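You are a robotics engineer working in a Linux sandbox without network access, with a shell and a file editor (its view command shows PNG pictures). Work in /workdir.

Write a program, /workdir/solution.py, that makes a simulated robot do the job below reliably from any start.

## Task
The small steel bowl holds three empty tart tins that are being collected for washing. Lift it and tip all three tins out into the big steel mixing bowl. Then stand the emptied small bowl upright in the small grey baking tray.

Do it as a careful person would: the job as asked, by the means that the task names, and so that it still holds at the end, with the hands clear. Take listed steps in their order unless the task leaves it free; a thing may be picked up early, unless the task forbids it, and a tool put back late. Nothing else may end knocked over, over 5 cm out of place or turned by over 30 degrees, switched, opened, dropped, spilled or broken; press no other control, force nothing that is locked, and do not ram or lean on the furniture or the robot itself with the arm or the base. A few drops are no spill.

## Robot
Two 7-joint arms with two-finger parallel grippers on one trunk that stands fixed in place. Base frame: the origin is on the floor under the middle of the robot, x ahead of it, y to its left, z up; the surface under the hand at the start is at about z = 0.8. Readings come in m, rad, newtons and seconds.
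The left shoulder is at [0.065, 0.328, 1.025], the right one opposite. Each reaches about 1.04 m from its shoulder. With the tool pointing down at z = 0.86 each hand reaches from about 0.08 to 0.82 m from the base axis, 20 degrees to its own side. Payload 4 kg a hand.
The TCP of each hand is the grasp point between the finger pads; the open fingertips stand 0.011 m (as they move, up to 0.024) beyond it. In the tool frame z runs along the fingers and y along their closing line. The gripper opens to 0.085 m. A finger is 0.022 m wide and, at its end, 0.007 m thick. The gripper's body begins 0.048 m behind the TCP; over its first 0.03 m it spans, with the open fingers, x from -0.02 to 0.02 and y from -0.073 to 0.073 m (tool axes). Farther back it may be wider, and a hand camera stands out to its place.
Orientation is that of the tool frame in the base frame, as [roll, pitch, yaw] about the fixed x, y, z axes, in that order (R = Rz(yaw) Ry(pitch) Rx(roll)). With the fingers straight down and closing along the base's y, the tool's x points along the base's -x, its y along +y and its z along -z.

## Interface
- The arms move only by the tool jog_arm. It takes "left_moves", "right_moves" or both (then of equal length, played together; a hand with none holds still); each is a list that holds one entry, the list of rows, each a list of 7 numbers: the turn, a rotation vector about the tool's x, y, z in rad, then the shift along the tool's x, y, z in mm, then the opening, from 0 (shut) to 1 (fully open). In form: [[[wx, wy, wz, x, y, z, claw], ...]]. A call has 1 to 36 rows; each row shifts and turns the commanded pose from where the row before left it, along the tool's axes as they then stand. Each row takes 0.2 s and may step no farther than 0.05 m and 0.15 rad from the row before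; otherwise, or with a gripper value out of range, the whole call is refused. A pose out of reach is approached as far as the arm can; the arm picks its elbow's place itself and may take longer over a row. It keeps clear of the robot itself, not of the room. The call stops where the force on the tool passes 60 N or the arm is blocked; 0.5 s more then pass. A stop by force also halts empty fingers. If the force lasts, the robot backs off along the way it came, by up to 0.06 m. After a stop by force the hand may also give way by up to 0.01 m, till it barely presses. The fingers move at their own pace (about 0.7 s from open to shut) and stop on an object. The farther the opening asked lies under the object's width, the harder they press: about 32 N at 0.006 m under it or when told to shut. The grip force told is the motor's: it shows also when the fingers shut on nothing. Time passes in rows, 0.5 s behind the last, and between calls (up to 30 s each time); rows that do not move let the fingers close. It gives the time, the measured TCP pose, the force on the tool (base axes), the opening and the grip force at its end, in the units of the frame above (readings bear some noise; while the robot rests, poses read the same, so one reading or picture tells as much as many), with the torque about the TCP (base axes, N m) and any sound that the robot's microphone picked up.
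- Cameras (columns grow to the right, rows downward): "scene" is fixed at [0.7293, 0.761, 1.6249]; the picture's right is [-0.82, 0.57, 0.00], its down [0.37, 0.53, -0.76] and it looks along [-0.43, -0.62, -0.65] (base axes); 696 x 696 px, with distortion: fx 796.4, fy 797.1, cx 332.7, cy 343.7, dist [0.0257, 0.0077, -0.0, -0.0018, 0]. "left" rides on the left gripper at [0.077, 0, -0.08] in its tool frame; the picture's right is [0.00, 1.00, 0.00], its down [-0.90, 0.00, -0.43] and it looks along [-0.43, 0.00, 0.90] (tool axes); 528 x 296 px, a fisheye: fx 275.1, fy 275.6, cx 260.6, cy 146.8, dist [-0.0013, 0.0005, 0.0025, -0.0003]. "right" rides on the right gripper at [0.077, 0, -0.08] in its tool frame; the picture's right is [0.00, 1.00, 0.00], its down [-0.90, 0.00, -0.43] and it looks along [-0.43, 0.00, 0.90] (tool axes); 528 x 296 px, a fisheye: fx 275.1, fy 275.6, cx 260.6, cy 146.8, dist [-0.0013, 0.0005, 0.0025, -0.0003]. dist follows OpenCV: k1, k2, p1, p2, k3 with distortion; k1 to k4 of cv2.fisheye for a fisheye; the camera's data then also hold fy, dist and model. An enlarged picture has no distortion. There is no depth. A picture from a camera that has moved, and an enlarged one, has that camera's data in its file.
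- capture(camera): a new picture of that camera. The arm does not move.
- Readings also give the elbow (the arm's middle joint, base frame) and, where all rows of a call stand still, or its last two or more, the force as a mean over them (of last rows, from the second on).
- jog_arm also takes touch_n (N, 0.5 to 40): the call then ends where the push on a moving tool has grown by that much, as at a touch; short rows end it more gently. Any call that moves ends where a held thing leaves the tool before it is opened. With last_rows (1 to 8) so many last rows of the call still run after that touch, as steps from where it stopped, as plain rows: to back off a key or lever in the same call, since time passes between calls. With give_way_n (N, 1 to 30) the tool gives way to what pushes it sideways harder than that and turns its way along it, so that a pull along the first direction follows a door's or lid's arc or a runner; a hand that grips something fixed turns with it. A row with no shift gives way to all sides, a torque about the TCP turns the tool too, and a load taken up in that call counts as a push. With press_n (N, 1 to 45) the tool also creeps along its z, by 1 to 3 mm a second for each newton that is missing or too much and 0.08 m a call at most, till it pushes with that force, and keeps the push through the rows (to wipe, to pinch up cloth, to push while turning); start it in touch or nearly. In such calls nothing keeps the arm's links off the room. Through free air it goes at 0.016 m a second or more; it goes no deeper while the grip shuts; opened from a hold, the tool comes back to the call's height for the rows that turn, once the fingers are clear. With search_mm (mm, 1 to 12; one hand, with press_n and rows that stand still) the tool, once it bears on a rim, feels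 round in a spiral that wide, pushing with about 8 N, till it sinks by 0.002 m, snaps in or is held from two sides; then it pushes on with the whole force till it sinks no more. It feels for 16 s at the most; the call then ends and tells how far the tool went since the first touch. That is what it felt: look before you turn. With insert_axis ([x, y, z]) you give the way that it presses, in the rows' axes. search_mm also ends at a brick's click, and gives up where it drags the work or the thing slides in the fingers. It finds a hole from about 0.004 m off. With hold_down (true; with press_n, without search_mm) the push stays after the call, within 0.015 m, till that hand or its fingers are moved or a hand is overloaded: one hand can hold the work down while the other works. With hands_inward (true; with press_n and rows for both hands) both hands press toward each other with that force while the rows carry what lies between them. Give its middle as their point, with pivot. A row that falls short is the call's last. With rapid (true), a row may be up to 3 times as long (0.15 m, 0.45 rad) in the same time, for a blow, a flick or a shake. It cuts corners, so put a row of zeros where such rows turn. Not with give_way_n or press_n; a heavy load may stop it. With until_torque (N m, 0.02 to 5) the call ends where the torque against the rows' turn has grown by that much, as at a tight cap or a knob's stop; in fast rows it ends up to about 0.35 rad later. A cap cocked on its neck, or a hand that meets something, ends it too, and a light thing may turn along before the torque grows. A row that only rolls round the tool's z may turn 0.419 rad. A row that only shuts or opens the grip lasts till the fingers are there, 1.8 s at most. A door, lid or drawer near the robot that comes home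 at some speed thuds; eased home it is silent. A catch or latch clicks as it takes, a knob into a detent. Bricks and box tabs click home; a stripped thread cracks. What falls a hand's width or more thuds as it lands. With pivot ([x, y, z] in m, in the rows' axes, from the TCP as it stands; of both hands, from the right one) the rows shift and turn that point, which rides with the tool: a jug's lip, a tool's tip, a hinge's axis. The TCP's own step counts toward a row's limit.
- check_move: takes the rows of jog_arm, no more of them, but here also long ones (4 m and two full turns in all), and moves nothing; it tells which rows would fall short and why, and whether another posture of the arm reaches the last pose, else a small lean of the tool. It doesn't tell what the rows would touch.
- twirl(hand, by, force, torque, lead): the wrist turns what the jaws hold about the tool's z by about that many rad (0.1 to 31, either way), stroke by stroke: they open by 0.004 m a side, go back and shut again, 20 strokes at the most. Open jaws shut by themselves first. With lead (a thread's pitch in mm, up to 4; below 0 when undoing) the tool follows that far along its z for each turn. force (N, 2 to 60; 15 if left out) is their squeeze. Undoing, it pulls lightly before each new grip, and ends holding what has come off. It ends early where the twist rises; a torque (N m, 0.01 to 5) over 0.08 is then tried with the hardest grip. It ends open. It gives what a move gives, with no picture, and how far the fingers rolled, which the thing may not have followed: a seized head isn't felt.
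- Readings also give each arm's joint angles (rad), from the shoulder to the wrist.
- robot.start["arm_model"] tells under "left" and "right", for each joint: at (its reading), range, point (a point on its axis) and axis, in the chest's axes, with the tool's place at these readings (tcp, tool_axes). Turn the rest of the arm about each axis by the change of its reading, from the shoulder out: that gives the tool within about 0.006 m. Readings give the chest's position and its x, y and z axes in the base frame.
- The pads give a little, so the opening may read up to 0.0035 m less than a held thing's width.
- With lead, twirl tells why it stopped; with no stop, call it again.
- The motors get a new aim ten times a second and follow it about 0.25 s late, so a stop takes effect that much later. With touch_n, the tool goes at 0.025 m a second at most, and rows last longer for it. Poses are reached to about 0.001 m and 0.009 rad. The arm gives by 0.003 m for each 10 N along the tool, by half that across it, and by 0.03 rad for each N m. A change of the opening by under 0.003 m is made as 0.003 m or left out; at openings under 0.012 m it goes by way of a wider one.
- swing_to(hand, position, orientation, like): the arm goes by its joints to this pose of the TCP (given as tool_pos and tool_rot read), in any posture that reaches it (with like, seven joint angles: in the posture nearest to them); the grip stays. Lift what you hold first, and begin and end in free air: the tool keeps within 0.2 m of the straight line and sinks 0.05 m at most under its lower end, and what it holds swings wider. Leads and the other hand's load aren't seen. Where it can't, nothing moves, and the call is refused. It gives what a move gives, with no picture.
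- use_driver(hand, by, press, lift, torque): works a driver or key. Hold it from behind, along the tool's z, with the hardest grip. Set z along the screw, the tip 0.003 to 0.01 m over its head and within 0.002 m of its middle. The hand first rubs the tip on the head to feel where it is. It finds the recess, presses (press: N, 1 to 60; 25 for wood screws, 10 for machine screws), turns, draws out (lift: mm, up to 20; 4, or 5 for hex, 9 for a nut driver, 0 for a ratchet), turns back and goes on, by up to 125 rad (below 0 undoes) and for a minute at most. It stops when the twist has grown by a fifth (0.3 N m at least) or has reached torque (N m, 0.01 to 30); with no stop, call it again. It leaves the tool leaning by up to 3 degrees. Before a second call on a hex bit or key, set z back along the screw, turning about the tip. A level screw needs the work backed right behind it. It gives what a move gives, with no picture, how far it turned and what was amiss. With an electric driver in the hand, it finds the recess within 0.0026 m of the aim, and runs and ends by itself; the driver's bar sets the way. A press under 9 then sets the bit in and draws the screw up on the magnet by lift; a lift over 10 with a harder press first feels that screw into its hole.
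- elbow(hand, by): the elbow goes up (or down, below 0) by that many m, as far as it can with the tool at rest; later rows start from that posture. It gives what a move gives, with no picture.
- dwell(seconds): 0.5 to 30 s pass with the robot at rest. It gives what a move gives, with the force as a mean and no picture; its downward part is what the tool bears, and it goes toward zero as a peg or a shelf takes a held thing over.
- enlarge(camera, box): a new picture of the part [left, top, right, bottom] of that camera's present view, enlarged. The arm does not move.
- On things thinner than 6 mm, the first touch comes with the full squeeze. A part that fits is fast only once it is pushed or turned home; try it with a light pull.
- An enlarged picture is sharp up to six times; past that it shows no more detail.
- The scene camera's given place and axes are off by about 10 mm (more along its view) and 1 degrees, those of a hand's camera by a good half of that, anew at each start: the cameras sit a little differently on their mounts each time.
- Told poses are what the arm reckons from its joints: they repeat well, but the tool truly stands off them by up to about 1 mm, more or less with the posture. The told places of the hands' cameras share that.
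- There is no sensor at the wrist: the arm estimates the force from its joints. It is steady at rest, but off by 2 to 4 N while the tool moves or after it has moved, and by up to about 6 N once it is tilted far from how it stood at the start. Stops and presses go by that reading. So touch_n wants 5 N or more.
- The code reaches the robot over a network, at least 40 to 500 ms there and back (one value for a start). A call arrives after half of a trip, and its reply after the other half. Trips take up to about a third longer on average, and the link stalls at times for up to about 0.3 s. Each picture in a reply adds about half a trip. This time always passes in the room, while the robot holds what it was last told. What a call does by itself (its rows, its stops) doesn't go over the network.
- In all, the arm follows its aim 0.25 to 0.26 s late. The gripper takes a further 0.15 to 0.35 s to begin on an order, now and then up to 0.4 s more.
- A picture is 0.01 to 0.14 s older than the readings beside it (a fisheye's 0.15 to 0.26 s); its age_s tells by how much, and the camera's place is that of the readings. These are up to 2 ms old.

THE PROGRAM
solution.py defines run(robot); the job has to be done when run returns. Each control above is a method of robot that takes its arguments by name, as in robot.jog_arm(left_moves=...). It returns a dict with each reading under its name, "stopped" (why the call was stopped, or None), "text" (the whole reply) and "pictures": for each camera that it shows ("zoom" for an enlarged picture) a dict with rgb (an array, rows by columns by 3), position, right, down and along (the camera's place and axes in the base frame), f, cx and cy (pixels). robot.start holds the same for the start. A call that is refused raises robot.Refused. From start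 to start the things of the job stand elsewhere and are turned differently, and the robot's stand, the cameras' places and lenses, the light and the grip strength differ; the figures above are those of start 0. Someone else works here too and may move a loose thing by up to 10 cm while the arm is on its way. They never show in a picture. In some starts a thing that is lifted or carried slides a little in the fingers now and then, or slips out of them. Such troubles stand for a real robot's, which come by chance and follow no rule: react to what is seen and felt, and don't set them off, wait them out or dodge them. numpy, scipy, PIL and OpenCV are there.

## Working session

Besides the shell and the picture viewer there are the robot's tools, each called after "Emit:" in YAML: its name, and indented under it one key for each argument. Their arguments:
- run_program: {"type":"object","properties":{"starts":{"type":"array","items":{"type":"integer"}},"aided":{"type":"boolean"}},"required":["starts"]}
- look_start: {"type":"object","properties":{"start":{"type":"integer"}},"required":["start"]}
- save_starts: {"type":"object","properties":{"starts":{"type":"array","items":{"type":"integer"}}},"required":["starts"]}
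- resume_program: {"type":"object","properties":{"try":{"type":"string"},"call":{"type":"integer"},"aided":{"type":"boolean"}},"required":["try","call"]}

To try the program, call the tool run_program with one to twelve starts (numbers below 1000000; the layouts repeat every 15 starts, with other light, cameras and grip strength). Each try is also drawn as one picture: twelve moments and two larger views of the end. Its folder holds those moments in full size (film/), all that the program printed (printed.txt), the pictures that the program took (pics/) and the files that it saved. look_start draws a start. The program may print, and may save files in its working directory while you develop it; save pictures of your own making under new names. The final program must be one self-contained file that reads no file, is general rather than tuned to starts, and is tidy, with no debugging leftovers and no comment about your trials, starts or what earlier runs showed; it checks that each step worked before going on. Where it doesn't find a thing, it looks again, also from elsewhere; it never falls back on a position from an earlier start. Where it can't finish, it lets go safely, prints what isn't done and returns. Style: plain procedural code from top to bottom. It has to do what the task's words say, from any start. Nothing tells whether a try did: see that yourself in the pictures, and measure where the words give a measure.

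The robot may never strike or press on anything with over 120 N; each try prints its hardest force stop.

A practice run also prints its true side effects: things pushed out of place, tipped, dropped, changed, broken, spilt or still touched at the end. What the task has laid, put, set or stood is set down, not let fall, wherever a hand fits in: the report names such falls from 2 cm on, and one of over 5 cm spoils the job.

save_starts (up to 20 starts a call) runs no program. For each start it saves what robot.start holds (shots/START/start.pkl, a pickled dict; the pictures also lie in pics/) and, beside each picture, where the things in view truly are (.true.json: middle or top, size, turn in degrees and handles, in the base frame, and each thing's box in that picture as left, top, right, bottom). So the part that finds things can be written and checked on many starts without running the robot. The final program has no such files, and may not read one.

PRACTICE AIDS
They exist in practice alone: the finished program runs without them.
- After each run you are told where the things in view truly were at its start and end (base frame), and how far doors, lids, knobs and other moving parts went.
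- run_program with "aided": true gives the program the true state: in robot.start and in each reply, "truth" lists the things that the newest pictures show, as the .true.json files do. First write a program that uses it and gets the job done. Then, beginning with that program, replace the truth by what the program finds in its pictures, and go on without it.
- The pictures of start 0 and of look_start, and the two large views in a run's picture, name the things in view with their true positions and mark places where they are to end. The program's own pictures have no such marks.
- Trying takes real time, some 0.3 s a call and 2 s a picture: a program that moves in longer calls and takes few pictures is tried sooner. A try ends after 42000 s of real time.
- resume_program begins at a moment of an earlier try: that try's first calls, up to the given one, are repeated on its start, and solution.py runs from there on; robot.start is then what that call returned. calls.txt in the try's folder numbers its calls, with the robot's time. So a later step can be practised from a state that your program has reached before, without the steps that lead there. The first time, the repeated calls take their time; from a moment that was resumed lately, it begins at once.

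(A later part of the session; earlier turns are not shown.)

```bash
cd /workdir && cat dev/main.py
```

```text
"""Tip the tart tins from the small steel bowl into the mixing bowl, then stand the small bowl in the tray.

The left hand pinches the small bowl's wall at a slant, so that the hand stays above the mixing bowl
while it tips. The right hand stands aside and lends its camera. Things are found by matching their
rims, whose sizes are known, in top views computed from the pictures.
"""
import cv2
import numpy as np
from numpy import radians
from scipy.spatial.transform import Rotation

# The things (m).
TABLE_Z = 0.80
WORK_AREA = ((0.10, 0.62), (-0.60, 0.65))
CLUTTER_H = 0.125
SMALL_R, SMALL_FOOT_R, SMALL_H = 0.050, 0.037, 0.061
BIG_R, BIG_H = 0.090, 0.090
TRAY_L, TRAY_W, TRAY_H, TRAY_FLOOR = 0.24, 0.17, 0.016, 0.003

# The robot (m, tool axes where it concerns the hand).
LEFT_SHOULDER = np.array([0.065, 0.328])
CAMERA_PLACE, CAMERA_LEAN = np.array([0.077, 0.0, -0.08]), radians(25.5)
PAD_HALF_WIDTH, PAD_THICKNESS, PAD_ENDS, SHUT_TIP = 0.011, 0.0065, (0.010, -0.025), 0.024
OPEN, ASTRIDE, SHUT = 1.0, 0.5, 0.0

# The grip and the pour.
SLANT, GRIP_DEPTH = radians(30), 0.018
LIP_ANGLE = radians(135)                    # round the rim from the fingers to where the tins leave
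POUR_WAYS = radians([55, 70, 40, 85, 25, 100])
HOVER_TILT = radians(30)
LIP_TILTS = radians([30, 45, 60, 75, 90, 100, 110, 125])
LIP_HEIGHTS = np.array([0.160, 0.130, 0.110, 0.095, 0.086, 0.094, 0.114, 0.160])
CARRY_Z = TABLE_Z + CLUTTER_H + SMALL_H + 0.005

FOUND, GLIMPSED = 0.5, 0.3                  # match scores


class Trouble(Exception):
    """The job cannot go on."""


class Dropped(Exception):
    """The small bowl is no longer in the hand."""


# ---------------------------------------------------------------- geometry

def turn(axis, angle):
    return Rotation.from_euler(axis, angle).as_matrix()


def angle_between(a, b):
    return Rotation.from_matrix(a.T @ b).magnitude()


def apart(a, b):
    """Distance in the table's plane."""
    return float(np.hypot(a[0] - b[0], a[1] - b[1]))


def toward(azimuth):
    return np.array([np.cos(azimuth), np.sin(azimuth), 0.0])


def circle(radius, z=0.0):
    a = np.linspace(0, 2 * np.pi, 72, endpoint=False)
    return np.stack([radius * np.cos(a), radius * np.sin(a), np.full_like(a, z)], 1)


def block(xs, ys, zs):
    return np.array([[x, y, z] for x in xs for y in ys for z in zs], float)


def wall_pinch():
    """The tool's pose in the bowl's frame (origin in the middle of the rim, x toward the fingers)."""
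    flare = np.arctan2(SMALL_R - SMALL_FOOT_R, SMALL_H)
    up, along = np.array([np.sin(flare), 0, np.cos(flare)]), np.array([0.0, 1.0, 0.0])
    z = along * np.sin(SLANT) - up * np.cos(SLANT)
    x = along * np.cos(SLANT) + up * np.sin(SLANT)
    lead = (GRIP_DEPTH + PAD_HALF_WIDTH * np.sin(SLANT)) * np.tan(SLANT) / 2
    tip = np.array([SMALL_R - 0.0015, 0, 0]) - up * GRIP_DEPTH + along * lead
    return tip - SHUT_TIP * z, np.stack([x, np.cross(z, x), z], 1)


PINCH = wall_pinch()
WAY_FROM_HEADING = LIP_ANGLE - np.arctan2(PINCH[1][1, 2], PINCH[1][0, 2])


def tool_for(stance, grip):
    """The tool's pose for a stance of the bowl: x, y, z of its rim's middle, the way its lip faces, its tilt."""
    axes = turn('z', stance[3]) @ turn('y', stance[4]) @ turn('z', -LIP_ANGLE)
    return stance[:3] + axes @ grip[0], axes @ grip[1]


def pour_stance(big, way, tilt):
    """The stance with the lip over the middle of the mixing bowl, as low as the hand allows."""
    lip = np.array([big[0], big[1], TABLE_Z + np.interp(tilt, LIP_TILTS, LIP_HEIGHTS)])
    return np.r_[lip - turn('z', way) @ turn('y', tilt) @ [SMALL_R, 0, 0], way, tilt]


def easy_heading(place):
    """Where the left fingers best point: back at the shoulder when near it, away from it when far."""
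    reach = np.asarray(place[:2]) - LEFT_SHOULDER
    return np.arctan2(reach[1], reach[0]) + radians(np.interp(np.linalg.norm(reach), [0.15, 0.37, 0.62], [125, 120, -20]))


def view_pose(eye, target, heading):
    """The tool's pose that puts its camera at eye, looking at target, with the picture's top toward heading."""
    along = np.subtract(target, eye) / np.linalg.norm(np.subtract(target, eye))
    right = np.cross(along, toward(heading))
    right /= np.linalg.norm(right)
    axes = np.stack([np.cross(right, along), right, along], 1) @ turn('y', CAMERA_LEAN)
    return eye - axes @ CAMERA_PLACE, axes


# ---------------------------------------------------------------- pictures

def project(cam, points):
    d = points - cam['position']
    x, y, z = d @ cam['right'], d @ cam['down'], d @ cam['along']
    k = cam.get('dist', np.zeros(5))
    if cam.get('model') == 'fisheye':
        r = np.hypot(x, y) + 1e-12
        a = np.arctan2(r, z)
        s = a * np.polyval([k[3], k[2], k[1], k[0], 1], a * a) / r
        u, v = x * s, y * s
    else:
        x, y = x / np.maximum(z, 1e-3), y / np.maximum(z, 1e-3)
        r2 = x * x + y * y
        s = np.polyval([k[4], k[1], k[0], 1], r2)
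        u = x * s + 2 * k[2] * x * y + k[3] * (r2 + 2 * x * x)
        v = y * s + k[2] * (r2 + 2 * y * y) + 2 * k[3] * x * y
    pixels = np.stack([cam['cx'] + cam['f'] * u, cam['cy'] + cam.get('fy', cam['f']) * v], -1)
    return np.clip(pixels, -3000, 3000).astype(np.float32)


def sample(image, pixels):
    return cv2.remap(image, pixels, None, cv2.INTER_LINEAR, borderMode=cv2.BORDER_CONSTANT)


def covered(cam, solids):
    """The part of the picture that these convex solids cover."""
    mask = np.zeros(cam['rgb'].shape[:2], np.uint8)
    for points in solids:
        cv2.fillConvexPoly(mask, cv2.convexHull(project(cam, points).round().astype(np.int32)), 1)
    return mask


def without(cam, solids):
    """The picture with what these solids hide marked as unseen."""
    hidden = cv2.dilate(covered(cam, solids), np.ones((11, 11), np.uint8))
    return dict(cam, seen=cam['seen'] * (1 - hidden))


def prepared(picture):
    """The picture with its logarithmic colours, in which shade and exposure drop out of differences."""
    seen = np.zeros(picture['rgb'].shape[:2], np.float32)
    seen[4:-4, 4:-4] = 1
    return dict(picture, seen=seen, colour=np.log(cv2.GaussianBlur(picture['rgb'].astype(np.float32), (0, 0), 0.7) + 12))


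def edge_field(colour, blur, level):
    """Edge strength (0 to 1) times the cosine and the sine of twice the gradient's direction."""
    smooth = cv2.GaussianBlur(colour, (0, 0), blur)
    gx, gy = cv2.Sobel(smooth, -1, 1, 0) / 8, cv2.Sobel(smooth, -1, 0, 1) / 8
    parts = np.dstack([(gx * gx - gy * gy).mean(2), (2 * gx * gy).mean(2), (gx * gx + gy * gy).mean(2)])
    parts = cv2.GaussianBlur(parts, (0, 0), blur)
    return parts[..., :2] / (parts[..., 2:] + level ** 2)


def outline_scores(cam, field, outlines):
    """For each closed outline in space, how well the picture's edges run along its visible part."""
    pixels = project(cam, outlines)
    tx, ty = np.moveaxis(np.roll(pixels, -1, 1) - np.roll(pixels, 1, 1), -1, 0)
    edge, seen = sample(field, pixels), sample(cam['seen'], pixels)
    along = (edge[..., 0] * (ty * ty - tx * tx) - edge[..., 1] * 2 * tx * ty) / (tx * tx + ty * ty + 1e-9)
    return (along * seen).sum(1) / np.maximum(seen.sum(1), 0.3 * pixels.shape[1])


def climb(score, start, steps, rounds=14):
    """Hill climbing with shrinking random steps; score rates many rows of parameters at once."""
    random = np.random.default_rng(0)
    best = np.array(start, float)
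    for scale in np.geomspace(1, 0.1, rounds):
        tries = best + scale * np.asarray(steps) * random.normal(size=(120, len(best)))
        tries[0] = best
        values = score(tries)
        best = tries[values.argmax()]
    return values.max(), best


def finger_solids(pose, width):
    tip = SHUT_TIP - (SHUT_TIP - PAD_ENDS[0]) * (width / 0.085) ** 2
    solids = []
    for side in (1, -1):
        y = side * width / 2
        solids.append(block((-PAD_HALF_WIDTH, PAD_HALF_WIDTH), (y, y + side * 0.013), (tip, -0.03)))
        solids.append(np.vstack([block((-0.015, 0.015), (y, y + side * 0.018), (tip - 0.04,)),
                                 block((-0.02, 0.02), (y, y + side * 0.06), (-0.06,))]))
    return [s @ pose[1].T + pose[0] for s in solids]


def camera_shift(picture, pose, width):
    """How far a hand's camera sits from its told place (tool axes), from where it sees the open pads."""
    cam = prepared(picture)
    faces = []
    for side in (1, -1):
        x, y = PAD_HALF_WIDTH, side * width / 2
        for other in ((x, y + side * PAD_THICKNESS), (-x, y)):
            corners = np.array([(x, y, PAD_ENDS[0]), (*other, PAD_ENDS[0]), (*other, PAD_ENDS[1]), (x, y, PAD_ENDS[1])])
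            sides = zip(corners, np.roll(corners, -1, 0), (5, 14, 5, 14))
            faces.append(np.vstack([np.linspace(a, b, n, endpoint=False) for a, b, n in sides]))
    field = edge_field(cam['colour'], 0.7, 0.035)

    def score(shifts):
        return np.mean([outline_scores(cam, field, (face - shifts[:, None]) @ pose[1].T + pose[0]) for face in faces], 0)

    grid = block(*[np.arange(-0.018, 0.0181, 0.0015)] * 3)
    quality, shift = max((climb(score, grid[i], [0.001] * 3) for i in np.argsort(-score(grid))[:4]), key=lambda fit: fit[0])
    note('shift', quality, shift)
    return shift if quality > FOUND else np.zeros(3)


def top_view(cam, xs, ys, z):
    """The picture as a map of the level z: its edges, how grey and how wooden it is, and what is seen."""
    pixels = project(cam, np.stack(np.meshgrid(xs, ys, [z]), -1)[:, :, 0])
    colour, seen = sample(cam['colour'], pixels), sample(cam['seen'], pixels)
    red, yellow = colour[..., 0] - colour[..., 1], colour[..., 1] - colour[..., 2]
    wood = np.clip((red - 0.15) / 0.12, 0, 1) * np.clip((0.7 - yellow) / 0.2, 0, 1)
    grey = np.clip((0.27 - red) / 0.12, 0, 1) * np.clip((0.55 - yellow) / 0.2, 0, 1)
    return edge_field(colour, 0.6, 0.035) * seen[..., None], grey * seen, wood * seen, seen


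def match(view, distance, cell):
    """Score of a shape at each place of a top view: edges along it, grey inside, wood around.

    The shape is given as the distance from its outline, negative inside."""
    edges, grey, wood, seen = view

    def total(layer, kernel):
        return cv2.filter2D(layer, -1, kernel.astype(np.float32), borderType=cv2.BORDER_CONSTANT)

    def visible(kernel):
        return np.maximum(total(seen, kernel), 0.45 * kernel.sum())

    ny, nx = np.gradient(distance, cell)
    line = np.exp(-(distance / cell) ** 2)
    inside, around = distance < -0.004, (distance > 0.004) & (distance < 0.02)
    sharp = total(edges[..., 0], line * (nx * nx - ny * ny)) + total(edges[..., 1], line * 2 * nx * ny)
    return sharp / visible(line) * (total(grey, inside) / visible(inside)) ** 2 * (0.8 + 0.2 * total(wood, around) / visible(around))


def best_match(cam, area, levels, cell, size, shape, yaws=(0.0,)):
    """The best score of a shape within the area, with its x, y, z and yaw."""
    n = int((size + 0.02) / cell) + 1
    xs, ys = (np.arange(low - n * cell, high + n * cell, cell) for low, high in area)
    kx, ky = np.meshgrid(*[np.arange(-n, n + 1) * cell] * 2)
    best = (-1.0, None)
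    for z in levels:
        view = top_view(cam, xs, ys, z)
        for yaw in yaws:
            distance = shape(kx * np.cos(yaw) + ky * np.sin(yaw), ky * np.cos(yaw) - kx * np.sin(yaw))
            scores = match(view, distance, cell)[n:-n, n:-n]
            row, column = np.unravel_index(scores.argmax(), scores.shape)
            if scores[row, column] > best[0]:
                best = (float(scores[row, column]), np.array([xs[n + column], ys[n + row], z, yaw]))
    return best


def area_round(place, span):
    return WORK_AREA if place is None else [(c - span, c + span) for c in place[:2]]


def find_rim(cam, near, span, radius, height):
    """Score and middle of an upright bowl's rim."""
    def ring(x, y):
        return np.hypot(x, y) - radius

    z = TABLE_Z + height
    _, rough = best_match(cam, area_round(near, span), z + np.array([-0.006, 0, 0.006]), radius / 28, radius, ring)
    score, place = best_match(cam, area_round(rough, 0.012), z + np.arange(-0.008, 0.0081, 0.002), radius / 40, radius, ring)
    note('rim', radius, score, place[:3])
    return score, np.array([place[0], place[1], z])


def find_small(cam, near=None, span=0.15):
    return find_rim(cam, near, span, SMALL_R, SMALL_H)


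def find_big(cam, near=None, span=0.15):
    return find_rim(cam, near, span, BIG_R, BIG_H)


def find_tray(cam, near=None, span=0.15):
    """Score and x, y, z, yaw of the small tray."""
    def frame(x, y):
        return np.maximum(abs(x) - TRAY_L / 2, abs(y) - TRAY_W / 2)

    fit = best_match(cam, area_round(near, span), [TABLE_Z + TRAY_H], 0.004, np.hypot(TRAY_L, TRAY_W) / 2, frame,
                     radians(np.arange(0, 180, 3)))
    note('tray', *fit)
    return fit


def clutter_cells(cam, bowl):
    """The places round the small bowl that are not seen to be bare table."""
    xs, ys = (np.arange(low, high, 0.004) for low, high in area_round(bowl, 0.22))
    _, _, wood, _ = top_view(cam, xs, ys, TABLE_Z + SMALL_H)
    taken = cv2.morphologyEx((wood < 0.5).astype(np.uint8), cv2.MORPH_OPEN, np.ones((4, 4), np.uint8))
    cells = np.stack(np.meshgrid(xs, ys), -1)[taken > 0]
    return cells[np.linalg.norm(cells - bowl[:2], axis=1) > SMALL_R + 0.02]


# ---------------------------------------------------------------- moving and looking

def tool_pose(job, hand='left'):
    now = job['now']
    return np.array(now[hand + '_tool_pos']), Rotation.from_euler('xyz', now[hand + '_tool_rot']).as_matrix()


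def bowl_pose(job):
    """Middle of the rim and axes of the held bowl."""
    position, axes = tool_pose(job)
    axes = axes @ job['grip'][1].T
    return position - axes @ job['grip'][0], axes


def look(job, camera):
    """A new picture, with a hand camera's place corrected and its own fingers masked."""
    cam = prepared(job['robot'].capture(camera=camera)['pictures'][camera])
    if camera == 'scene':
        return cam
    pose = tool_pose(job, camera)
    cam['position'] = cam['position'] + pose[1] @ job['shifts'][camera]
    return without(cam, finger_solids(pose, job['now'][camera + '_gripper_width']))


def past_bowl(job, cam):
    """The picture with the held bowl masked."""
    if not job['holding']:
        return cam
    middle, axes = bowl_pose(job)
    return without(cam, [np.vstack([circle(SMALL_R + 0.002), circle(SMALL_FOOT_R, -SMALL_H)]) @ axes.T + middle])


def rows_through(start, poses, claw, step, spin):
    position, axes = start
    rows = []
    for goal, goal_axes in poses:
        rotation = Rotation.from_matrix(axes.T @ goal_axes).as_rotvec()
        n = int(max(np.linalg.norm(goal - position) / step, np.linalg.norm(rotation) / spin)) + 1
        for _ in range(n):
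            rows.append([*(rotation / n).tolist(), *(axes.T @ (goal - position) * 1000 / n).tolist(), claw])
            axes = axes @ Rotation.from_rotvec(rotation / n).as_matrix()
        position = goal
    return rows


def reachable(job, poses):
    rows = rows_through(tool_pose(job), poses, job['claw'], 0.5, 1.0)
    text = job['robot'].check_move(left_moves=[rows])['text']
    note('check', text)
    return 'short' not in text


def jog(job, rows, **options):
    """Plays rows on the left hand; True if nothing stopped them."""
    for first in range(0, len(rows), 36):
        job['now'] = job['robot'].jog_arm(left_moves=[rows[first:first + 36]], **options)
        if job['holding'] and job['now']['left_gripper_width'] < 0.001:
            job['holding'] = False
            raise Dropped
        if job['now']['stopped']:
            return False
    return True


def move(job, poses, step=0.03, spin=0.12, **options):
    """Takes the left hand through the poses; True if it got to the last."""
    free = jog(job, rows_through(tool_pose(job), poses, job['claw'], step, spin), **options)
    position, axes = tool_pose(job)
    return free and np.linalg.norm(position - poses[-1][0]) < 0.006 and angle_between(axes, poses[-1][1]) < 0.05


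def set_claw(job, claw):
    job['claw'] = claw
    jog(job, [[0, 0, 0, 0, 0, 0, claw]] * 4)


def swing(job, hand, pose, like):
    """Takes a hand to a pose in free air by its joints; False if the arm cannot."""
    try:
        job['now'] = job['robot'].swing_to(hand=hand, position=pose[0].tolist(), like=like,
                                           orientation=Rotation.from_matrix(pose[1]).as_euler('xyz').tolist())
    except job['robot'].Refused as e:
        note('refused', e)
        return False
    return not job['now']['stopped']


def rise(job):
    """Takes the left hand straight up, clear of all that is on the table."""
    position, axes = tool_pose(job)
    if position[2] < TABLE_Z + 0.24:
        move(job, [(np.array([position[0], position[1], TABLE_Z + 0.25]), axes)])


def look_down_at(job, place):
    """A picture by the empty left hand from above the place, or None if it cannot get there."""
    rise(job)
    heading = easy_heading(place)
    spot = np.array([place[0], place[1], TABLE_Z]) - 0.07 * toward(heading)
    azimuth = np.arctan2(*(spot[:2] - LEFT_SHOULDER)[::-1])
    like = [0.3 - azimuth, 0.6, 0.5, 1.8, 0.1, 1.2, azimuth - heading]
    if not swing(job, 'left', view_pose(spot + [0, 0, 0.4], spot, heading), [float(q) for q in like]):
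        return None
    if job['claw'] != OPEN:
        set_claw(job, OPEN)
    return look(job, 'left')


def locate(job, find, near, cameras):
    """Finds a thing from where the cameras stand: near its last place, else anywhere."""
    cams = []
    for camera in cameras:
        cams.append(past_bowl(job, look(job, camera)))
        score, place = find(cams[-1], near)
        if score > FOUND:
            return place
    if near is not None:
        score, place = max((find(cam) for cam in cams), key=lambda fit: fit[0])
        if score > FOUND:
            return place
    return None


def search_from_above(job, find, guesses):
    """Finds a thing with the empty left hand's camera, at the guesses and then all along the table."""
    for spot in [*guesses, *[(0.35, y) for y in (0.42, 0.18, -0.08, -0.32)]]:
        cam = look_down_at(job, spot)
        if cam is None:
            continue
        score, place = find(cam, spot, 0.25)
        if score > FOUND:
            return place, cam
    return None, None


# ---------------------------------------------------------------- the steps

def get_ready(job):
    """Puts the right hand aside, looking at the table, and finds the mixing bowl and the tray."""
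    for y, x in ((-0.62, 0.40), (-0.58, 0.46), (-0.66, 0.34)):
        if swing(job, 'right', view_pose(np.array([x, y, TABLE_Z + 0.48]), [x - 0.04, y + 0.24, TABLE_Z], 0.0),
                 [-0.9, 0.3, 0.3, 1.5, -0.5, 1.5, 0.9]):
            break
    else:
        raise Trouble('the right hand could not be put aside')
    for key, name, find, cameras in (('big', 'mixing bowl', find_big, ('scene', 'right', 'left')),
                                     ('tray', 'tray', find_tray, ('right', 'scene', 'left'))):
        job[key] = locate(job, find, None, cameras)
        if job[key] is None:
            job[key], _ = search_from_above(job, find, [])
        if job[key] is None:
            raise Trouble(f'the {name} was not found')


def approach_poses(stance):
    """The pose to look from and the pose with the fingers astride the wall."""
    position, axes = tool_for(stance, PINCH)
    return (position - 0.07 * axes[:, 2], axes), (position, axes)


def choose_grasp(job, bowl, cam):
    """The bowl's stance for a grasp that the arm reaches and that keeps the hand's low parts off other things."""
    cells = clutter_cells(cam, bowl)
    low_parts = block((-0.056, -0.02), (-0.02, 0.02), (-0.12, -0.08)).tolist() + block((0,), (-0.065, 0.065), (-0.04,)).tolist()
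    options = []
    for change in radians(np.arange(-45, 91, 15)):
        stance = np.r_[bowl, easy_heading(bowl) + change + WAY_FROM_HEADING, 0]
        position, axes = tool_for(stance, PINCH)
        parts = (low_parts @ axes.T + position)[:4, :2]
        room = np.linalg.norm(parts[:, None] - cells, axis=2).min(initial=0.05)
        options.append((abs(change) + 40 * (0.05 - room), stance))
        note('option', np.degrees(change), room)
    for _, stance in sorted(options, key=lambda option: option[0]):
        if reachable(job, [*approach_poses(stance), tool_for(np.r_[bowl[:2], CARRY_Z, stance[3:]], PINCH)]):
            return stance
    raise Trouble('the small bowl is out of reach')


def grasp(job, stance):
    """Closes in on the bowl, watching that it stays where it was; True if its wall is then in the fingers."""
    job['claw'] = ASTRIDE
    for _ in range(4):
        if not move(job, approach_poses(stance)[:1]):
            return False
        score, bowl = find_small(look(job, 'left'), stance, 0.04)
        if score < FOUND or apart(bowl, stance) > 0.03:
            return False
        settled = apart(bowl, stance) < 0.008
        stance[:3] = bowl
        if settled:
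            break
    if move(job, approach_poses(stance), step=0.01, touch_n=12):
        score, bowl = find_small(look(job, 'left'), stance, 0.02)
        if score > GLIMPSED and apart(bowl, stance) < 0.008:
            set_claw(job, SHUT)
            if 0.002 < job['now']['left_gripper_width'] < 0.012:
                return True
            set_claw(job, ASTRIDE)
    move(job, approach_poses(stance)[:1], step=0.015)
    return False


def pick_up(job):
    """Finds the small bowl, grips its wall and lifts it."""
    for _ in range(5):
        fits = sorted((find_small(look(job, camera)) for camera in ('scene', 'right')), key=lambda fit: -fit[0])
        guesses = [place for score, place in fits if score > GLIMPSED]
        bowl, cam = search_from_above(job, find_small, guesses)
        if bowl is None:
            raise Trouble('the small bowl was not found standing upright')
        stance = choose_grasp(job, bowl, cam)
        if grasp(job, stance):
            job.update(holding=True, grip=PINCH, stance=stance, home=stance.copy())
            look(job, 'left')
            carry(job, [np.r_[stance[:2], CARRY_Z, stance[3:]]], step=0.02)
            look(job, 'left')
            return
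    raise Trouble('the small bowl could not be gripped')


def stances_to(start, goal):
    """Stances from start to goal, tilted only in the half nearer to the tilted end."""
    shares = np.linspace(0, 1, 2 + int(max(apart(start, goal) / 0.08, abs(goal[3] - start[3]) / 0.4)))[1:]
    stances = start + shares[:, None] * (goal - start)
    late = np.clip(2 * shares - (1 if goal[4] > start[4] else 0), 0, 1)
    stances[:, 4] = start[4] + late * (goal[4] - start[4])
    return list(stances)


def poses_for(job, stances):
    return [tool_for(stance, job['grip']) for stance in stances]


def carry(job, stances, **options):
    arrived = move(job, poses_for(job, stances), **options)
    job['stance'] = stances[-1]
    note('carry', arrived)
    return arrived


def pour_stances(big, way, first, last):
    return [pour_stance(big, way, tilt) for tilt in np.linspace(first, last, 1 + round(abs(last - first) / radians(5)))]


def tip_out(job):
    """Tips the bowl over the mixing bowl."""
    last = radians(110)
    for _ in range(5):
        big = job['big']
        for way in POUR_WAYS:
            there = stances_to(job['stance'], pour_stance(big, way, HOVER_TILT))
            if reachable(job, poses_for(job, there + pour_stances(big, way, HOVER_TILT, last)[::2])):
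                break
        else:
            raise Trouble('the arm cannot tip the bowl over the mixing bowl')
        carry(job, there)
        job['big'] = locate(job, find_big, big, ('left', 'scene', 'right'))
        if apart(job['big'], big) < 0.01:
            break
    big = job['big']
    if PARTIAL:
        for tilt in radians([66, 74, 80, 86]):
            carry(job, pour_stances(big, way, HOVER_TILT, tilt)); carry(job, pour_stances(big, way, tilt, HOVER_TILT)[::-1][::2][::-1]); look(job, 'left')
    carry(job, pour_stances(big, way, HOVER_TILT, last))
    jog(job, [[0, 0, 0, 0, 0, 0, SHUT]] * 2)
    look(job, 'left')
    carry(job, pour_stances(big, way, last, HOVER_TILT)[::2])
    look(job, 'left')
    job['emptied'] = True


def stand_in_tray(job):
    for _ in range(5):
        tray = job['tray']
        for change in radians([0, -20, 20, -40, 40]):
            above = np.r_[tray[:2], CARRY_Z, easy_heading(tray) + change + WAY_FROM_HEADING, 0]
            down = np.r_[tray[:2], TABLE_Z + TRAY_FLOOR + SMALL_H, above[3:]]
            there = stances_to(job['stance'], above)
            if reachable(job, poses_for(job, there + [down])):
                break
        carry(job, there)
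        look(job, 'left')
        job['tray'] = locate(job, find_tray, tray, ('right', 'left', 'scene'))
        if apart(job['tray'], tray) < 0.012:
            break
    carry(job, [down + [0, 0, 0.03, 0, 0]], step=0.02)
    look(job, 'left')
    carry(job, [down - [0, 0, 0.005, 0, 0]], step=0.004, touch_n=6)
    look(job, 'left')
    job['holding'] = False
    set_claw(job, ASTRIDE)
    position, axes = tool_pose(job)
    move(job, [(position - 0.07 * axes[:, 2], axes)], step=0.015)
    rise(job)
    cam = look(job, 'left')
    find_small(cam, tray); find_tray(cam, tray)
    look_down_at(job, job['big'])


def run(robot):
    job = {'robot': robot, 'now': robot.start, 'claw': OPEN, 'holding': False, 'emptied': False}
    job['shifts'] = {hand: camera_shift(robot.start['pictures'][hand], tool_pose(job, hand), robot.start[hand + '_gripper_width'])
                     for hand in ('left', 'right')}
    get_ready(job)
    pick_up(job)
    tip_out(job)
    stand_in_tray(job)
```

```bash
cd /workdir && cat dev/tail.py dev/build.sh && ls runs runs/007_start23 && cat runs/007_start23/trace.txt
```

```text
# ======== dev logging
import pickle as _pickle, traceback as _tb
PARTIAL = @PARTIAL@
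_out = None
def note(*a):
    if _out:
        np.set_printoptions(precision=3, suppress=True, linewidth=250)
        print('   ', *[round(x, 3) if isinstance(x, (float, np.floating)) else x for x in a], file=_out, flush=True)
class _Proxy:
    def __init__(s, robot):
        s.r = robot; s.start = robot.start; s.Refused = robot.Refused; s.n = 0; s.log = []; s.now = robot.start
    def __getattr__(s, name):
        def f(**k):
            s.n += 1
            r = getattr(s.r, name)(**k)
            tr = [(t['name'][:7], t.get('centre', t.get('top')), t.get('tilt')) for t in r.get('truth', []) if 'bowl' in t['name'] or 'tart tin' in t['name'] or ('tray' in t['name'] and 'top' in t)]
            if 't' in r:
                s.now = r
                h = k.get('hand', 'left')
                print(s.n, name, len(k['left_moves'][0]) if 'left_moves' in k else h, 't', r['t'], 'p', r[h+'_tool_pos'], 'q', r[h+'_joint angles'], 'ez', r[h+'_elbow'][2], 'w', r['left_gripper_width'], r['left_gripper_force'], 'F', r['left_wrist_force'], 'STOP '+str(r['stopped'])[:110] if r['stopped'] else '', [t for t in tr if t[0]=='small s'] or '', file=_out)
                for l in r['text'].split('\n'):
                    if not l.startswith(('left_', 'right_', 'chest', 't:', 'left joints', 'right joints', 'stopped in', 'stops so')): print('    >>', l[:200], file=_out)
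            elif 'pictures' in r and r['pictures']:
                c = k['camera']; print(s.n, name, c, tr, file=_out)
                s.log.append(dict(n=s.n, camera=c, cam=list(r['pictures'].values())[0], now={a: b for a, b in s.now.items() if a not in ('pictures', 'text')}, truth=r.get('truth')))
            _out.flush()
            return r
        return f
_run = run
def run(robot):
    global _out
    _out = open('trace.txt', 'w')
    p = _Proxy(robot)
    try:
        _run(p)
    except Exception:
        _tb.print_exc(file=_out); raise
    finally:
        _pickle.dump(dict(start=robot.start, log=p.log), open('log.pkl', 'wb')); _out.flush()
#!/bin/bash
cd /workdir; (cat dev/main.py; sed "s/@PARTIAL@/${1:-False}/" dev/tail.py) > solution.py; python3 -c "import solution"
runs:
002_start0
003_start0
004_start1
004_start10
004_start2
004_start4
004_start5
004_start7
004_start8
004_start9
005_start10
005_start4
006_start5
007_start15
007_start18
007_start21
007_start22
007_start23
007_start26
007_start27
007_start28
007_start29
007_start40

runs/007_start23:
calls.txt
film
film.png
log.pkl
pics
printed.txt
solution.py
trace.txt
    shift 0.622 [ 0.002  0.001 -0.012]
    shift 0.65 [-0.005 -0.008  0.008]
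1 swing_to right t 5.9 p [0.3572, -0.5749, 1.1886] q [-1.101, 0.244, 0.017, 1.283, -0.557, 1.822, 0.946] ez 1.433 w 0.0853 0.1 F [0.1, 0.0, -0.9]  [('small s', [0.238, 0.43, 0.83], 0)]
2 capture scene [('small s', [0.238, 0.43, 0.83], 0), ('steel m', [0.356, 0.269, 0.845], 0), ('bright ', [0.238, 0.43, 0.819], 0), ('small b', [0.409, -0.225, 0.803], None)]
    rim 0.09 0.908 [0.381 0.267 0.898]
3 capture right [('small s', [0.238, 0.43, 0.83], 0), ('steel m', [0.356, 0.269, 0.845], 0), ('bright ', [0.238, 0.43, 0.819], 0), ('small b', [0.409, -0.225, 0.803], None)]
    tray 0.904 [ 0.404 -0.224  0.816  1.676]
4 capture scene [('small s', [0.238, 0.43, 0.83], 0), ('steel m', [0.356, 0.269, 0.845], 0), ('bright ', [0.238, 0.43, 0.819], 0), ('small b', [0.409, -0.225, 0.803], None)]
    rim 0.05 0.608 [0.264 0.428 0.867]
5 capture right [('small s', [0.238, 0.43, 0.83], 0), ('steel m', [0.356, 0.269, 0.845], 0), ('bright ', [0.238, 0.43, 0.819], 0), ('small b', [0.409, -0.225, 0.803], None)]
    rim 0.05 0.317 [0.345 0.262 0.869]
6 swing_to left t 11.9 p [0.3552, 0.3755, 1.0949] q [0.6, 0.283, 0.749, 1.532, 0.084, 1.754, -2.459] ez 1.428 w 0.0853 0.0 F [-0.5, 2.4, 0.2]  [('small s', [0.238, 0.43, 0.83], 0)]
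7 capture left [('small s', [0.238, 0.43, 0.83], 0), ('steel m', [0.356, 0.269, 0.845], 0), ('bright ', [0.238, 0.43, 0.819], 0), ('small b', [0.409, -0.225, 0.803], None)]
    rim 0.05 0.799 [0.237 0.431 0.857]
    option -45.0 0.002
    option -30.0 0.001
    option -15.0 0.0
    option 0.0 0.019
    option 15.0 0.05
    option 30.0 0.05
    option 45.0 0.05
    option 60.0 0.05
    option 75.0 0.05
    option 90.0 0.04
    check every row is in reach
9 jog_arm 7 t 14.3 p [0.3018, 0.4641, 0.9222] q [0.244, 0.539, 0.721, 1.881, -0.01, 1.302, -2.068] ez 1.3839 w 0.0429 0.1 F [0.1, 1.1, -0.6]  [('small s', [0.238, 0.43, 0.83], 0)]
10 capture left [('small s', [0.238, 0.43, 0.83], 0), ('steel m', [0.356, 0.269, 0.845], 0), ('bright ', [0.238, 0.43, 0.811], 0), ('browned', [0.238, 0.43, 0.815], 0), ('bright ', [0.238, 0.43, 0.819], 0), ('small b', [0.409, -0.225, 0.803], None)]
    rim 0.05 0.858 [0.238 0.43  0.859]
11 jog_arm 8 t 18.2 p [0.2687, 0.4697, 0.8646] q [0.204, 0.607, 0.702, 2.042, -0.042, 1.073, -2.037] ez 1.3679 w 0.0429 0.1 F [-1.6, 2.2, 1.2]  [('small s', [0.238, 0.43, 0.83], 0)]
12 capture left [('small s', [0.238, 0.43, 0.83], 0), ('steel m', [0.356, 0.269, 0.845], 0), ('bright ', [0.238, 0.43, 0.811], 0), ('browned', [0.238, 0.43, 0.815], 0), ('bright ', [0.238, 0.43, 0.819], 0), ('small b', [0.409, -0.225, 0.803], None)]
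    rim 0.05 0.819 [0.237 0.429 0.857]
13 jog_arm 4 t 20.4 p [0.2686, 0.4697, 0.8646] q [0.206, 0.606, 0.703, 2.044, -0.042, 1.072, -2.037] ez 1.368 w 0.0059 31.0 F [-1.5, 2.4, 1.5]  [('small s', [0.239, 0.432, 0.831], 0)]
14 capture left [('small s', [0.239, 0.432, 0.831], 0), ('steel m', [0.356, 0.269, 0.845], 0), ('bright ', [0.239, 0.433, 0.811], 0), ('browned', [0.239, 0.433, 0.815], 0), ('bright ', [0.239, 0.433, 0.819], 0), ('small b', [0.409, -0.225, 0.803], None)]
15 jog_arm 7 t 22.5 p [0.2669, 0.4696, 0.9937] q [0.312, 0.347, 0.796, 1.878, 0.101, 1.456, -2.084] ez 1.4189 w 0.0059 30.7 F [1.6, -0.1, -1.3]  [('small s', [0.237, 0.432, 0.959], 0)]
    carry True
16 capture left [('small s', [0.237, 0.432, 0.959], 0), ('steel m', [0.356, 0.269, 0.845], 0), ('bright ', [0.237, 0.433, 0.94], 0), ('browned', [0.237, 0.433, 0.944], 0), ('bright ', [0.237, 0.433, 0.948], 0), ('small b', [0.409, -0.225, 0.803], None)]
    check every row is in reach
18 jog_arm 24 t 28.1 p [0.3641, 0.1875, 1.0077] q [0.834, -0.056, 0.436, 2.072, -0.044, 0.897, -0.555] ez 1.445 w 0.0059 30.7 F [1.3, -0.9, -1.2]  [('small s', [0.35, 0.218, 0.959], 30)]
    carry True
19 capture left [('small s', [0.35, 0.218, 0.959], 30), ('steel m', [0.356, 0.269, 0.845], 0), ('bright ', [0.345, 0.21, 0.942], 30), ('bright ', [0.347, 0.213, 0.949], 29), ('small b', [0.409, -0.225, 0.803], None)]
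    rim 0.09 0.843 [0.359 0.274 0.882]
    check every row is in reach
21 jog_arm 1 t 29.1 p [0.3406, 0.1951, 1.0059] q [0.84, -0.119, 0.401, 2.129, 0.003, 0.897, -0.611] ez 1.4428 w 0.0059 31.0 F [0.0, -2.0, -0.1]  [('small s', [0.327, 0.226, 0.957], 29)]
    carry True
22 capture left [('small s', [0.327, 0.226, 0.957], 29), ('steel m', [0.356, 0.269, 0.845], 0), ('bright ', [0.321, 0.218, 0.94], 29), ('bright ', [0.324, 0.222, 0.947], 29), ('small b', [0.409, -0.225, 0.803], None)]
    rim 0.09 0.966 [0.355 0.27  0.888]
23 jog_arm 8 t 31.7 p [0.3617, 0.2247, 0.986] q [0.428, 0.347, 0.859, 2.011, -0.759, 1.471, 0.511] ez 1.4189 w 0.0059 29.9 F [0.5, 0.9, -2.3]  [('small s', [0.329, 0.229, 0.937], 66)]
    carry True
24 jog_arm 7 t 33.9 p [0.3374, 0.1896, 1.0068] q [0.846, -0.115, 0.391, 2.121, 0.0, 0.909, -0.627] ez 1.4429 w 0.0059 30.5 F [1.6, 0.1, -0.7]  [('small s', [0.323, 0.22, 0.958], 30)]
    carry True
25 capture left [('small s', [0.323, 0.22, 0.958], 30), ('steel m', [0.356, 0.269, 0.845], 0), ('bright ', [0.318, 0.212, 0.941], 30), ('browned', [0.32, 0.215, 0.944], 27), ('bright ', [0.323, 0.219, 0.947], 22), ('small b', [0.409, -0.225, 0.803], None)]
26 jog_arm 10 t 36.5 p [0.3681, 0.2353, 0.9814] q [0.253, 0.466, 0.782, 1.962, -0.801, 1.602, 0.609] ez 1.3991 w 0.0059 31.0 F [2.0, -0.4, -2.1]  [('small s', [0.332, 0.234, 0.935], 73)]
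    carry True
27 jog_arm 9 t 39.0 p [0.3375, 0.1904, 1.0069] q [0.899, -0.12, 0.436, 2.122, 0.012, 0.908, -0.646] ez 1.443 w 0.0059 30.8 F [0.9, -0.1, -2.8]  [('small s', [0.325, 0.221, 0.958], 28)]
    carry True
28 capture left [('small s', [0.325, 0.221, 0.957], 28), ('steel m', [0.356, 0.269, 0.845], 0), ('bright ', [0.32, 0.214, 0.94], 28), ('browned', [0.323, 0.216, 0.943], 25), ('bright ', [0.325, 0.22, 0.946], 20), ('small b', [0.409, -0.225, 0.803], None)]
29 jog_arm 11 t 41.9 p [0.3733, 0.2421, 0.9792] q [0.199, 0.585, 0.81, 1.913, -0.836, 1.744, 0.691] ez 1.3731 w 0.0057 30.4 F [1.7, 1.8, -1.7]  [('small s', [0.338, 0.234, 0.93], 73)]
    carry True
30 jog_arm 11 t 44.7 p [0.3371, 0.1898, 1.0064] q [0.944, -0.122, 0.468, 2.122, 0.028, 0.909, -0.668] ez 1.4429 w 0.0057 31.1 F [0.3, -1.8, -0.4]  [('small s', [0.329, 0.221, 0.955], 24)]
    carry True
31 capture left [('small s', [0.329, 0.221, 0.955], 24), ('steel m', [0.356, 0.269, 0.845], 0), ('bright ', [0.326, 0.214, 0.937], 24), ('browned', [0.327, 0.216, 0.94], 23), ('bright ', [0.338, 0.234, 0.946], 13), ('small b', [0.409, -0.225, 0.803], None)]
32 jog_arm 12 t 47.8 p [0.3791, 0.2504, 0.9774] q [0.117, 0.674, 0.77, 1.855, -0.848, 1.841, 0.721] ez 1.3509 w 0.0057 29.8 F [0.0, 2.8, -2.1]  [('small s', [0.341, 0.239, 0.931], 79)]
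    carry True
33 jog_arm 11 t 50.7 p [0.3376, 0.1898, 1.006] q [0.895, -0.115, 0.431, 2.121, 0.012, 0.909, -0.651] ez 1.443 w 0.0057 30.1 F [0.1, 1.5, -0.4]  [('small s', [0.329, 0.221, 0.954], 24)]
    carry True
34 capture left [('small s', [0.329, 0.221, 0.954], 24), ('steel m', [0.356, 0.269, 0.845], 0), ('bright ', [0.327, 0.214, 0.936], 24), ('browned', [0.328, 0.217, 0.94], 22), ('bright ', [0.338, 0.238, 0.946], 20), ('small b', [0.409, -0.225, 0.803], None)]
35 jog_arm 17 t 54.8 p [0.3997, 0.2795, 0.9968] q [-0.297, 0.876, 0.29, 1.634, -0.817, 2.026, 0.532] ez 1.2929 w 0.0057 30.2 F [2.5, 0.1, -2.4]  [('small s', [0.352, 0.255, 0.967], 103)]
    carry True
36 jog_arm 2 t 55.8 p [0.3996, 0.2794, 0.9967] q [-0.295, 0.874, 0.291, 1.635, -0.817, 2.026, 0.534] ez 1.2929 w 0.0057 30.7 F [2.5, 0.3, -2.4]  [('small s', [0.352, 0.255, 0.967], 103)]
37 capture left [('small s', [0.352, 0.255, 0.967], 103), ('steel m', [0.356, 0.269, 0.845], 0), ('bright ', [0.346, 0.282, 0.829], 31), ('browned', [0.353, 0.235, 0.828], 12), ('bright ', [0.354, 0.266, 0.811], 180), ('small b', [0.409, -0.225, 0.803], None)]
38 jog_arm 17 t 59.9 p [0.3381, 0.1899, 1.0076] q [0.298, -0.094, -0.094, 2.107, -0.089, 0.913, -0.536] ez 1.444 w 0.0057 30.6 F [-0.1, 0.4, -0.6]  [('small s', [0.329, 0.221, 0.956], 24)]
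    carry True
39 capture left [('small s', [0.329, 0.221, 0.956], 24), ('steel m', [0.356, 0.269, 0.845], 0), ('bright ', [0.346, 0.282, 0.829], 31), ('browned', [0.353, 0.235, 0.828], 12), ('bright ', [0.354, 0.266, 0.811], 180), ('small b', [0.409, -0.225, 0.803], None)]
    check every row is in reach
41 jog_arm 19 t 62.9 p [0.3307, -0.0648, 0.9904] q [0.705, 0.222, -0.518, 2.007, 0.778, 0.59, -0.744] ez 1.4359 w 0.0 25.6 F [1.4, 0.2, 0.1] STOP stopped in row 12 (left hand): the held thing left the tool; the commanded pose is now the measured one [('small s', [0.362, -0.013, 0.84], 18)]
    >> heard: thud
Traceback (most recent call last):
  File "solution.py", line 657, in run
    _run(p)
    ~~~~^^^
  File "solution.py", line 620, in run
    stand_in_tray(job)
    ~~~~~~~~~~~~~^^^^^
  File "solution.py", line 594, in stand_in_tray
    carry(job, there)
    ~~~~~^^^^^^^^^^^^
  File "solution.py", line 548, in carry
    arrived = move(job, poses_for(job, stances), **options)
  File "solution.py", line 380, in move
    free = jog(job, rows_through(tool_pose(job), poses, job['claw'], step, spin), **options)
  File "solution.py", line 372, in jog
    raise Dropped
<run_path>.Dropped
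```

```bash
cd /workdir && ls runs/007_start23/film; cat runs/007_start23/printed.txt | tail -5; tail -5 runs/007_start23/calls.txt; cat shots/8/pics/*scene*.true.json 2>/dev/null | head -100 || ls shots/8
```

```text
00_0s.png
01_6s.png
02_6s.png
03_14s.png
04_20s.png
05_28s.png
06_34s.png
07_39s.png
08_45s.png
09_56s.png
10_63s.png
11_63s.png
  File "solution.py", line 380, in move
    free = jog(job, rows_through(tool_pose(job), poses, job['claw'], step, spin), **options)
  File "solution.py", line 372, in jog
    raise Dropped
<run_path>.Dropped
37 55.9 s capture
38 59.9 s jog_arm
39 60.0 s capture
40 60.1 s check_move
41 62.9 s jog_arm
{"time_s": 0.0, "things": [{"name": "small steel bowl", "centre": [0.238, 0.43, 0.83], "size": [0.1, 0.098, 0.061], "yaw": -68.0, "tilt": 0, "foot_top_z": [0.8, 0.861], "box": [499, 302, 553, 355]}, {"name": "steel mixing bowl", "centre": [0.356, 0.269, 0.845], "size": [0.18, 0.177, 0.09], "yaw": 99.0, "tilt": 0, "foot_top_z": [0.8, 0.89], "box": [414, 335, 520, 428]}, {"name": "bright tart tin", "centre": [0.238, 0.43, 0.819], "size": [0.068, 0.071, 0.013], "yaw": -66.0, "tilt": 0, "foot_top_z": [0.812, 0.826], "box": [503, 320, 540, 342]}, {"name": "small baking tray", "top": [0.409, -0.225, 0.803], "size": [0.22, 0.15], "yaw": 96.0}, {"name": "tart shell", "centre": [0.628, 0.107, 0.901], "size": [0.068, 0.071, 0.014], "yaw": -27.0, "tilt": 0, "foot_top_z": [0.894, 0.908], "box": [393, 521, 444, 573]}, {"name": "tart shell", "centre": [0.655, 0.038, 0.901], "size": [0.068, 0.071, 0.014], "yaw": 161.0, "tilt": 0, "foot_top_z": [0.894, 0.908], "box": [348, 549, 401, 604]}, {"name": "tart shell", "centre": [0.595, 0.07, 0.841], "size": [0.068, 0.071, 0.014], "yaw": 149.0, "tilt": 0, "foot_top_z": [0.834, 0.848]}, {"name": "tart shell",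 "centre": [0.583, -0.057, 0.841], "size": [0.068, 0.071, 0.014], "yaw": 33.0, "tilt": 0, "foot_top_z": [0.834, 0.848]}, {"name": "tart shell", "centre": [0.7, 0.096, 0.901], "size": [0.068, 0.071, 0.014], "yaw": -87.0, "tilt": 0, "foot_top_z": [0.894, 0.908], "box": [398, 574, 453, 632]}, {"name": "tart shell", "centre": [0.674, 0.164, 0.901], "size": [0.068, 0.071, 0.014], "yaw": -48.0, "tilt": 0, "foot_top_z": [0.894, 0.908], "box": [441, 546, 495, 601]}, {"name": "tart shell", "centre": [0.727, 0.027, 0.901], "size": [0.068, 0.071, 0.014], "yaw": -171.0, "tilt": 0, "foot_top_z": [0.894, 0.908], "box": [350, 605, 406, 666]}, {"name": "tart shell", "centre": [0.637, 0.13, 0.841], "size": [0.068, 0.071, 0.014], "yaw": 101.0, "tilt": 0, "foot_top_z": [0.834, 0.848]}, {"name": "custard jug", "centre": [0.553, 0.268, 0.86], "size": [0.143, 0.1, 0.12], "yaw": -94.0, "tilt": 0, "foot_top_z": [0.8, 0.92], "handles": [[0.548, 0.203, 0.866]], "box": [456, 443, 559, 529]}, {"name": "tart shell", "centre": [0.66, -0.175, 0.871], "size": [0.068, 0.071, 0.014], "yaw": -22.0, "tilt": 0, "foot_top_z": [0.864, 0.878], "box": [193, 588, 231, 646]}, {"name": "tart shell", "centre": [0.746, 0.152, 0.901], "size": [0.068, 0.071, 0.014], "yaw": 92.0, "tilt": 0, "foot_top_z": [0.894, 0.908], "box": [449, 601, 506, 663]}, {"name": "tart shell", "centre": [0.772, 0.084, 0.901], "size": [0.068, 0.071, 0.014], "yaw": 112.0, "tilt": 0, "foot_top_z": [0.894, 0.908], "box": [403, 633, 461, 699]}]}
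```

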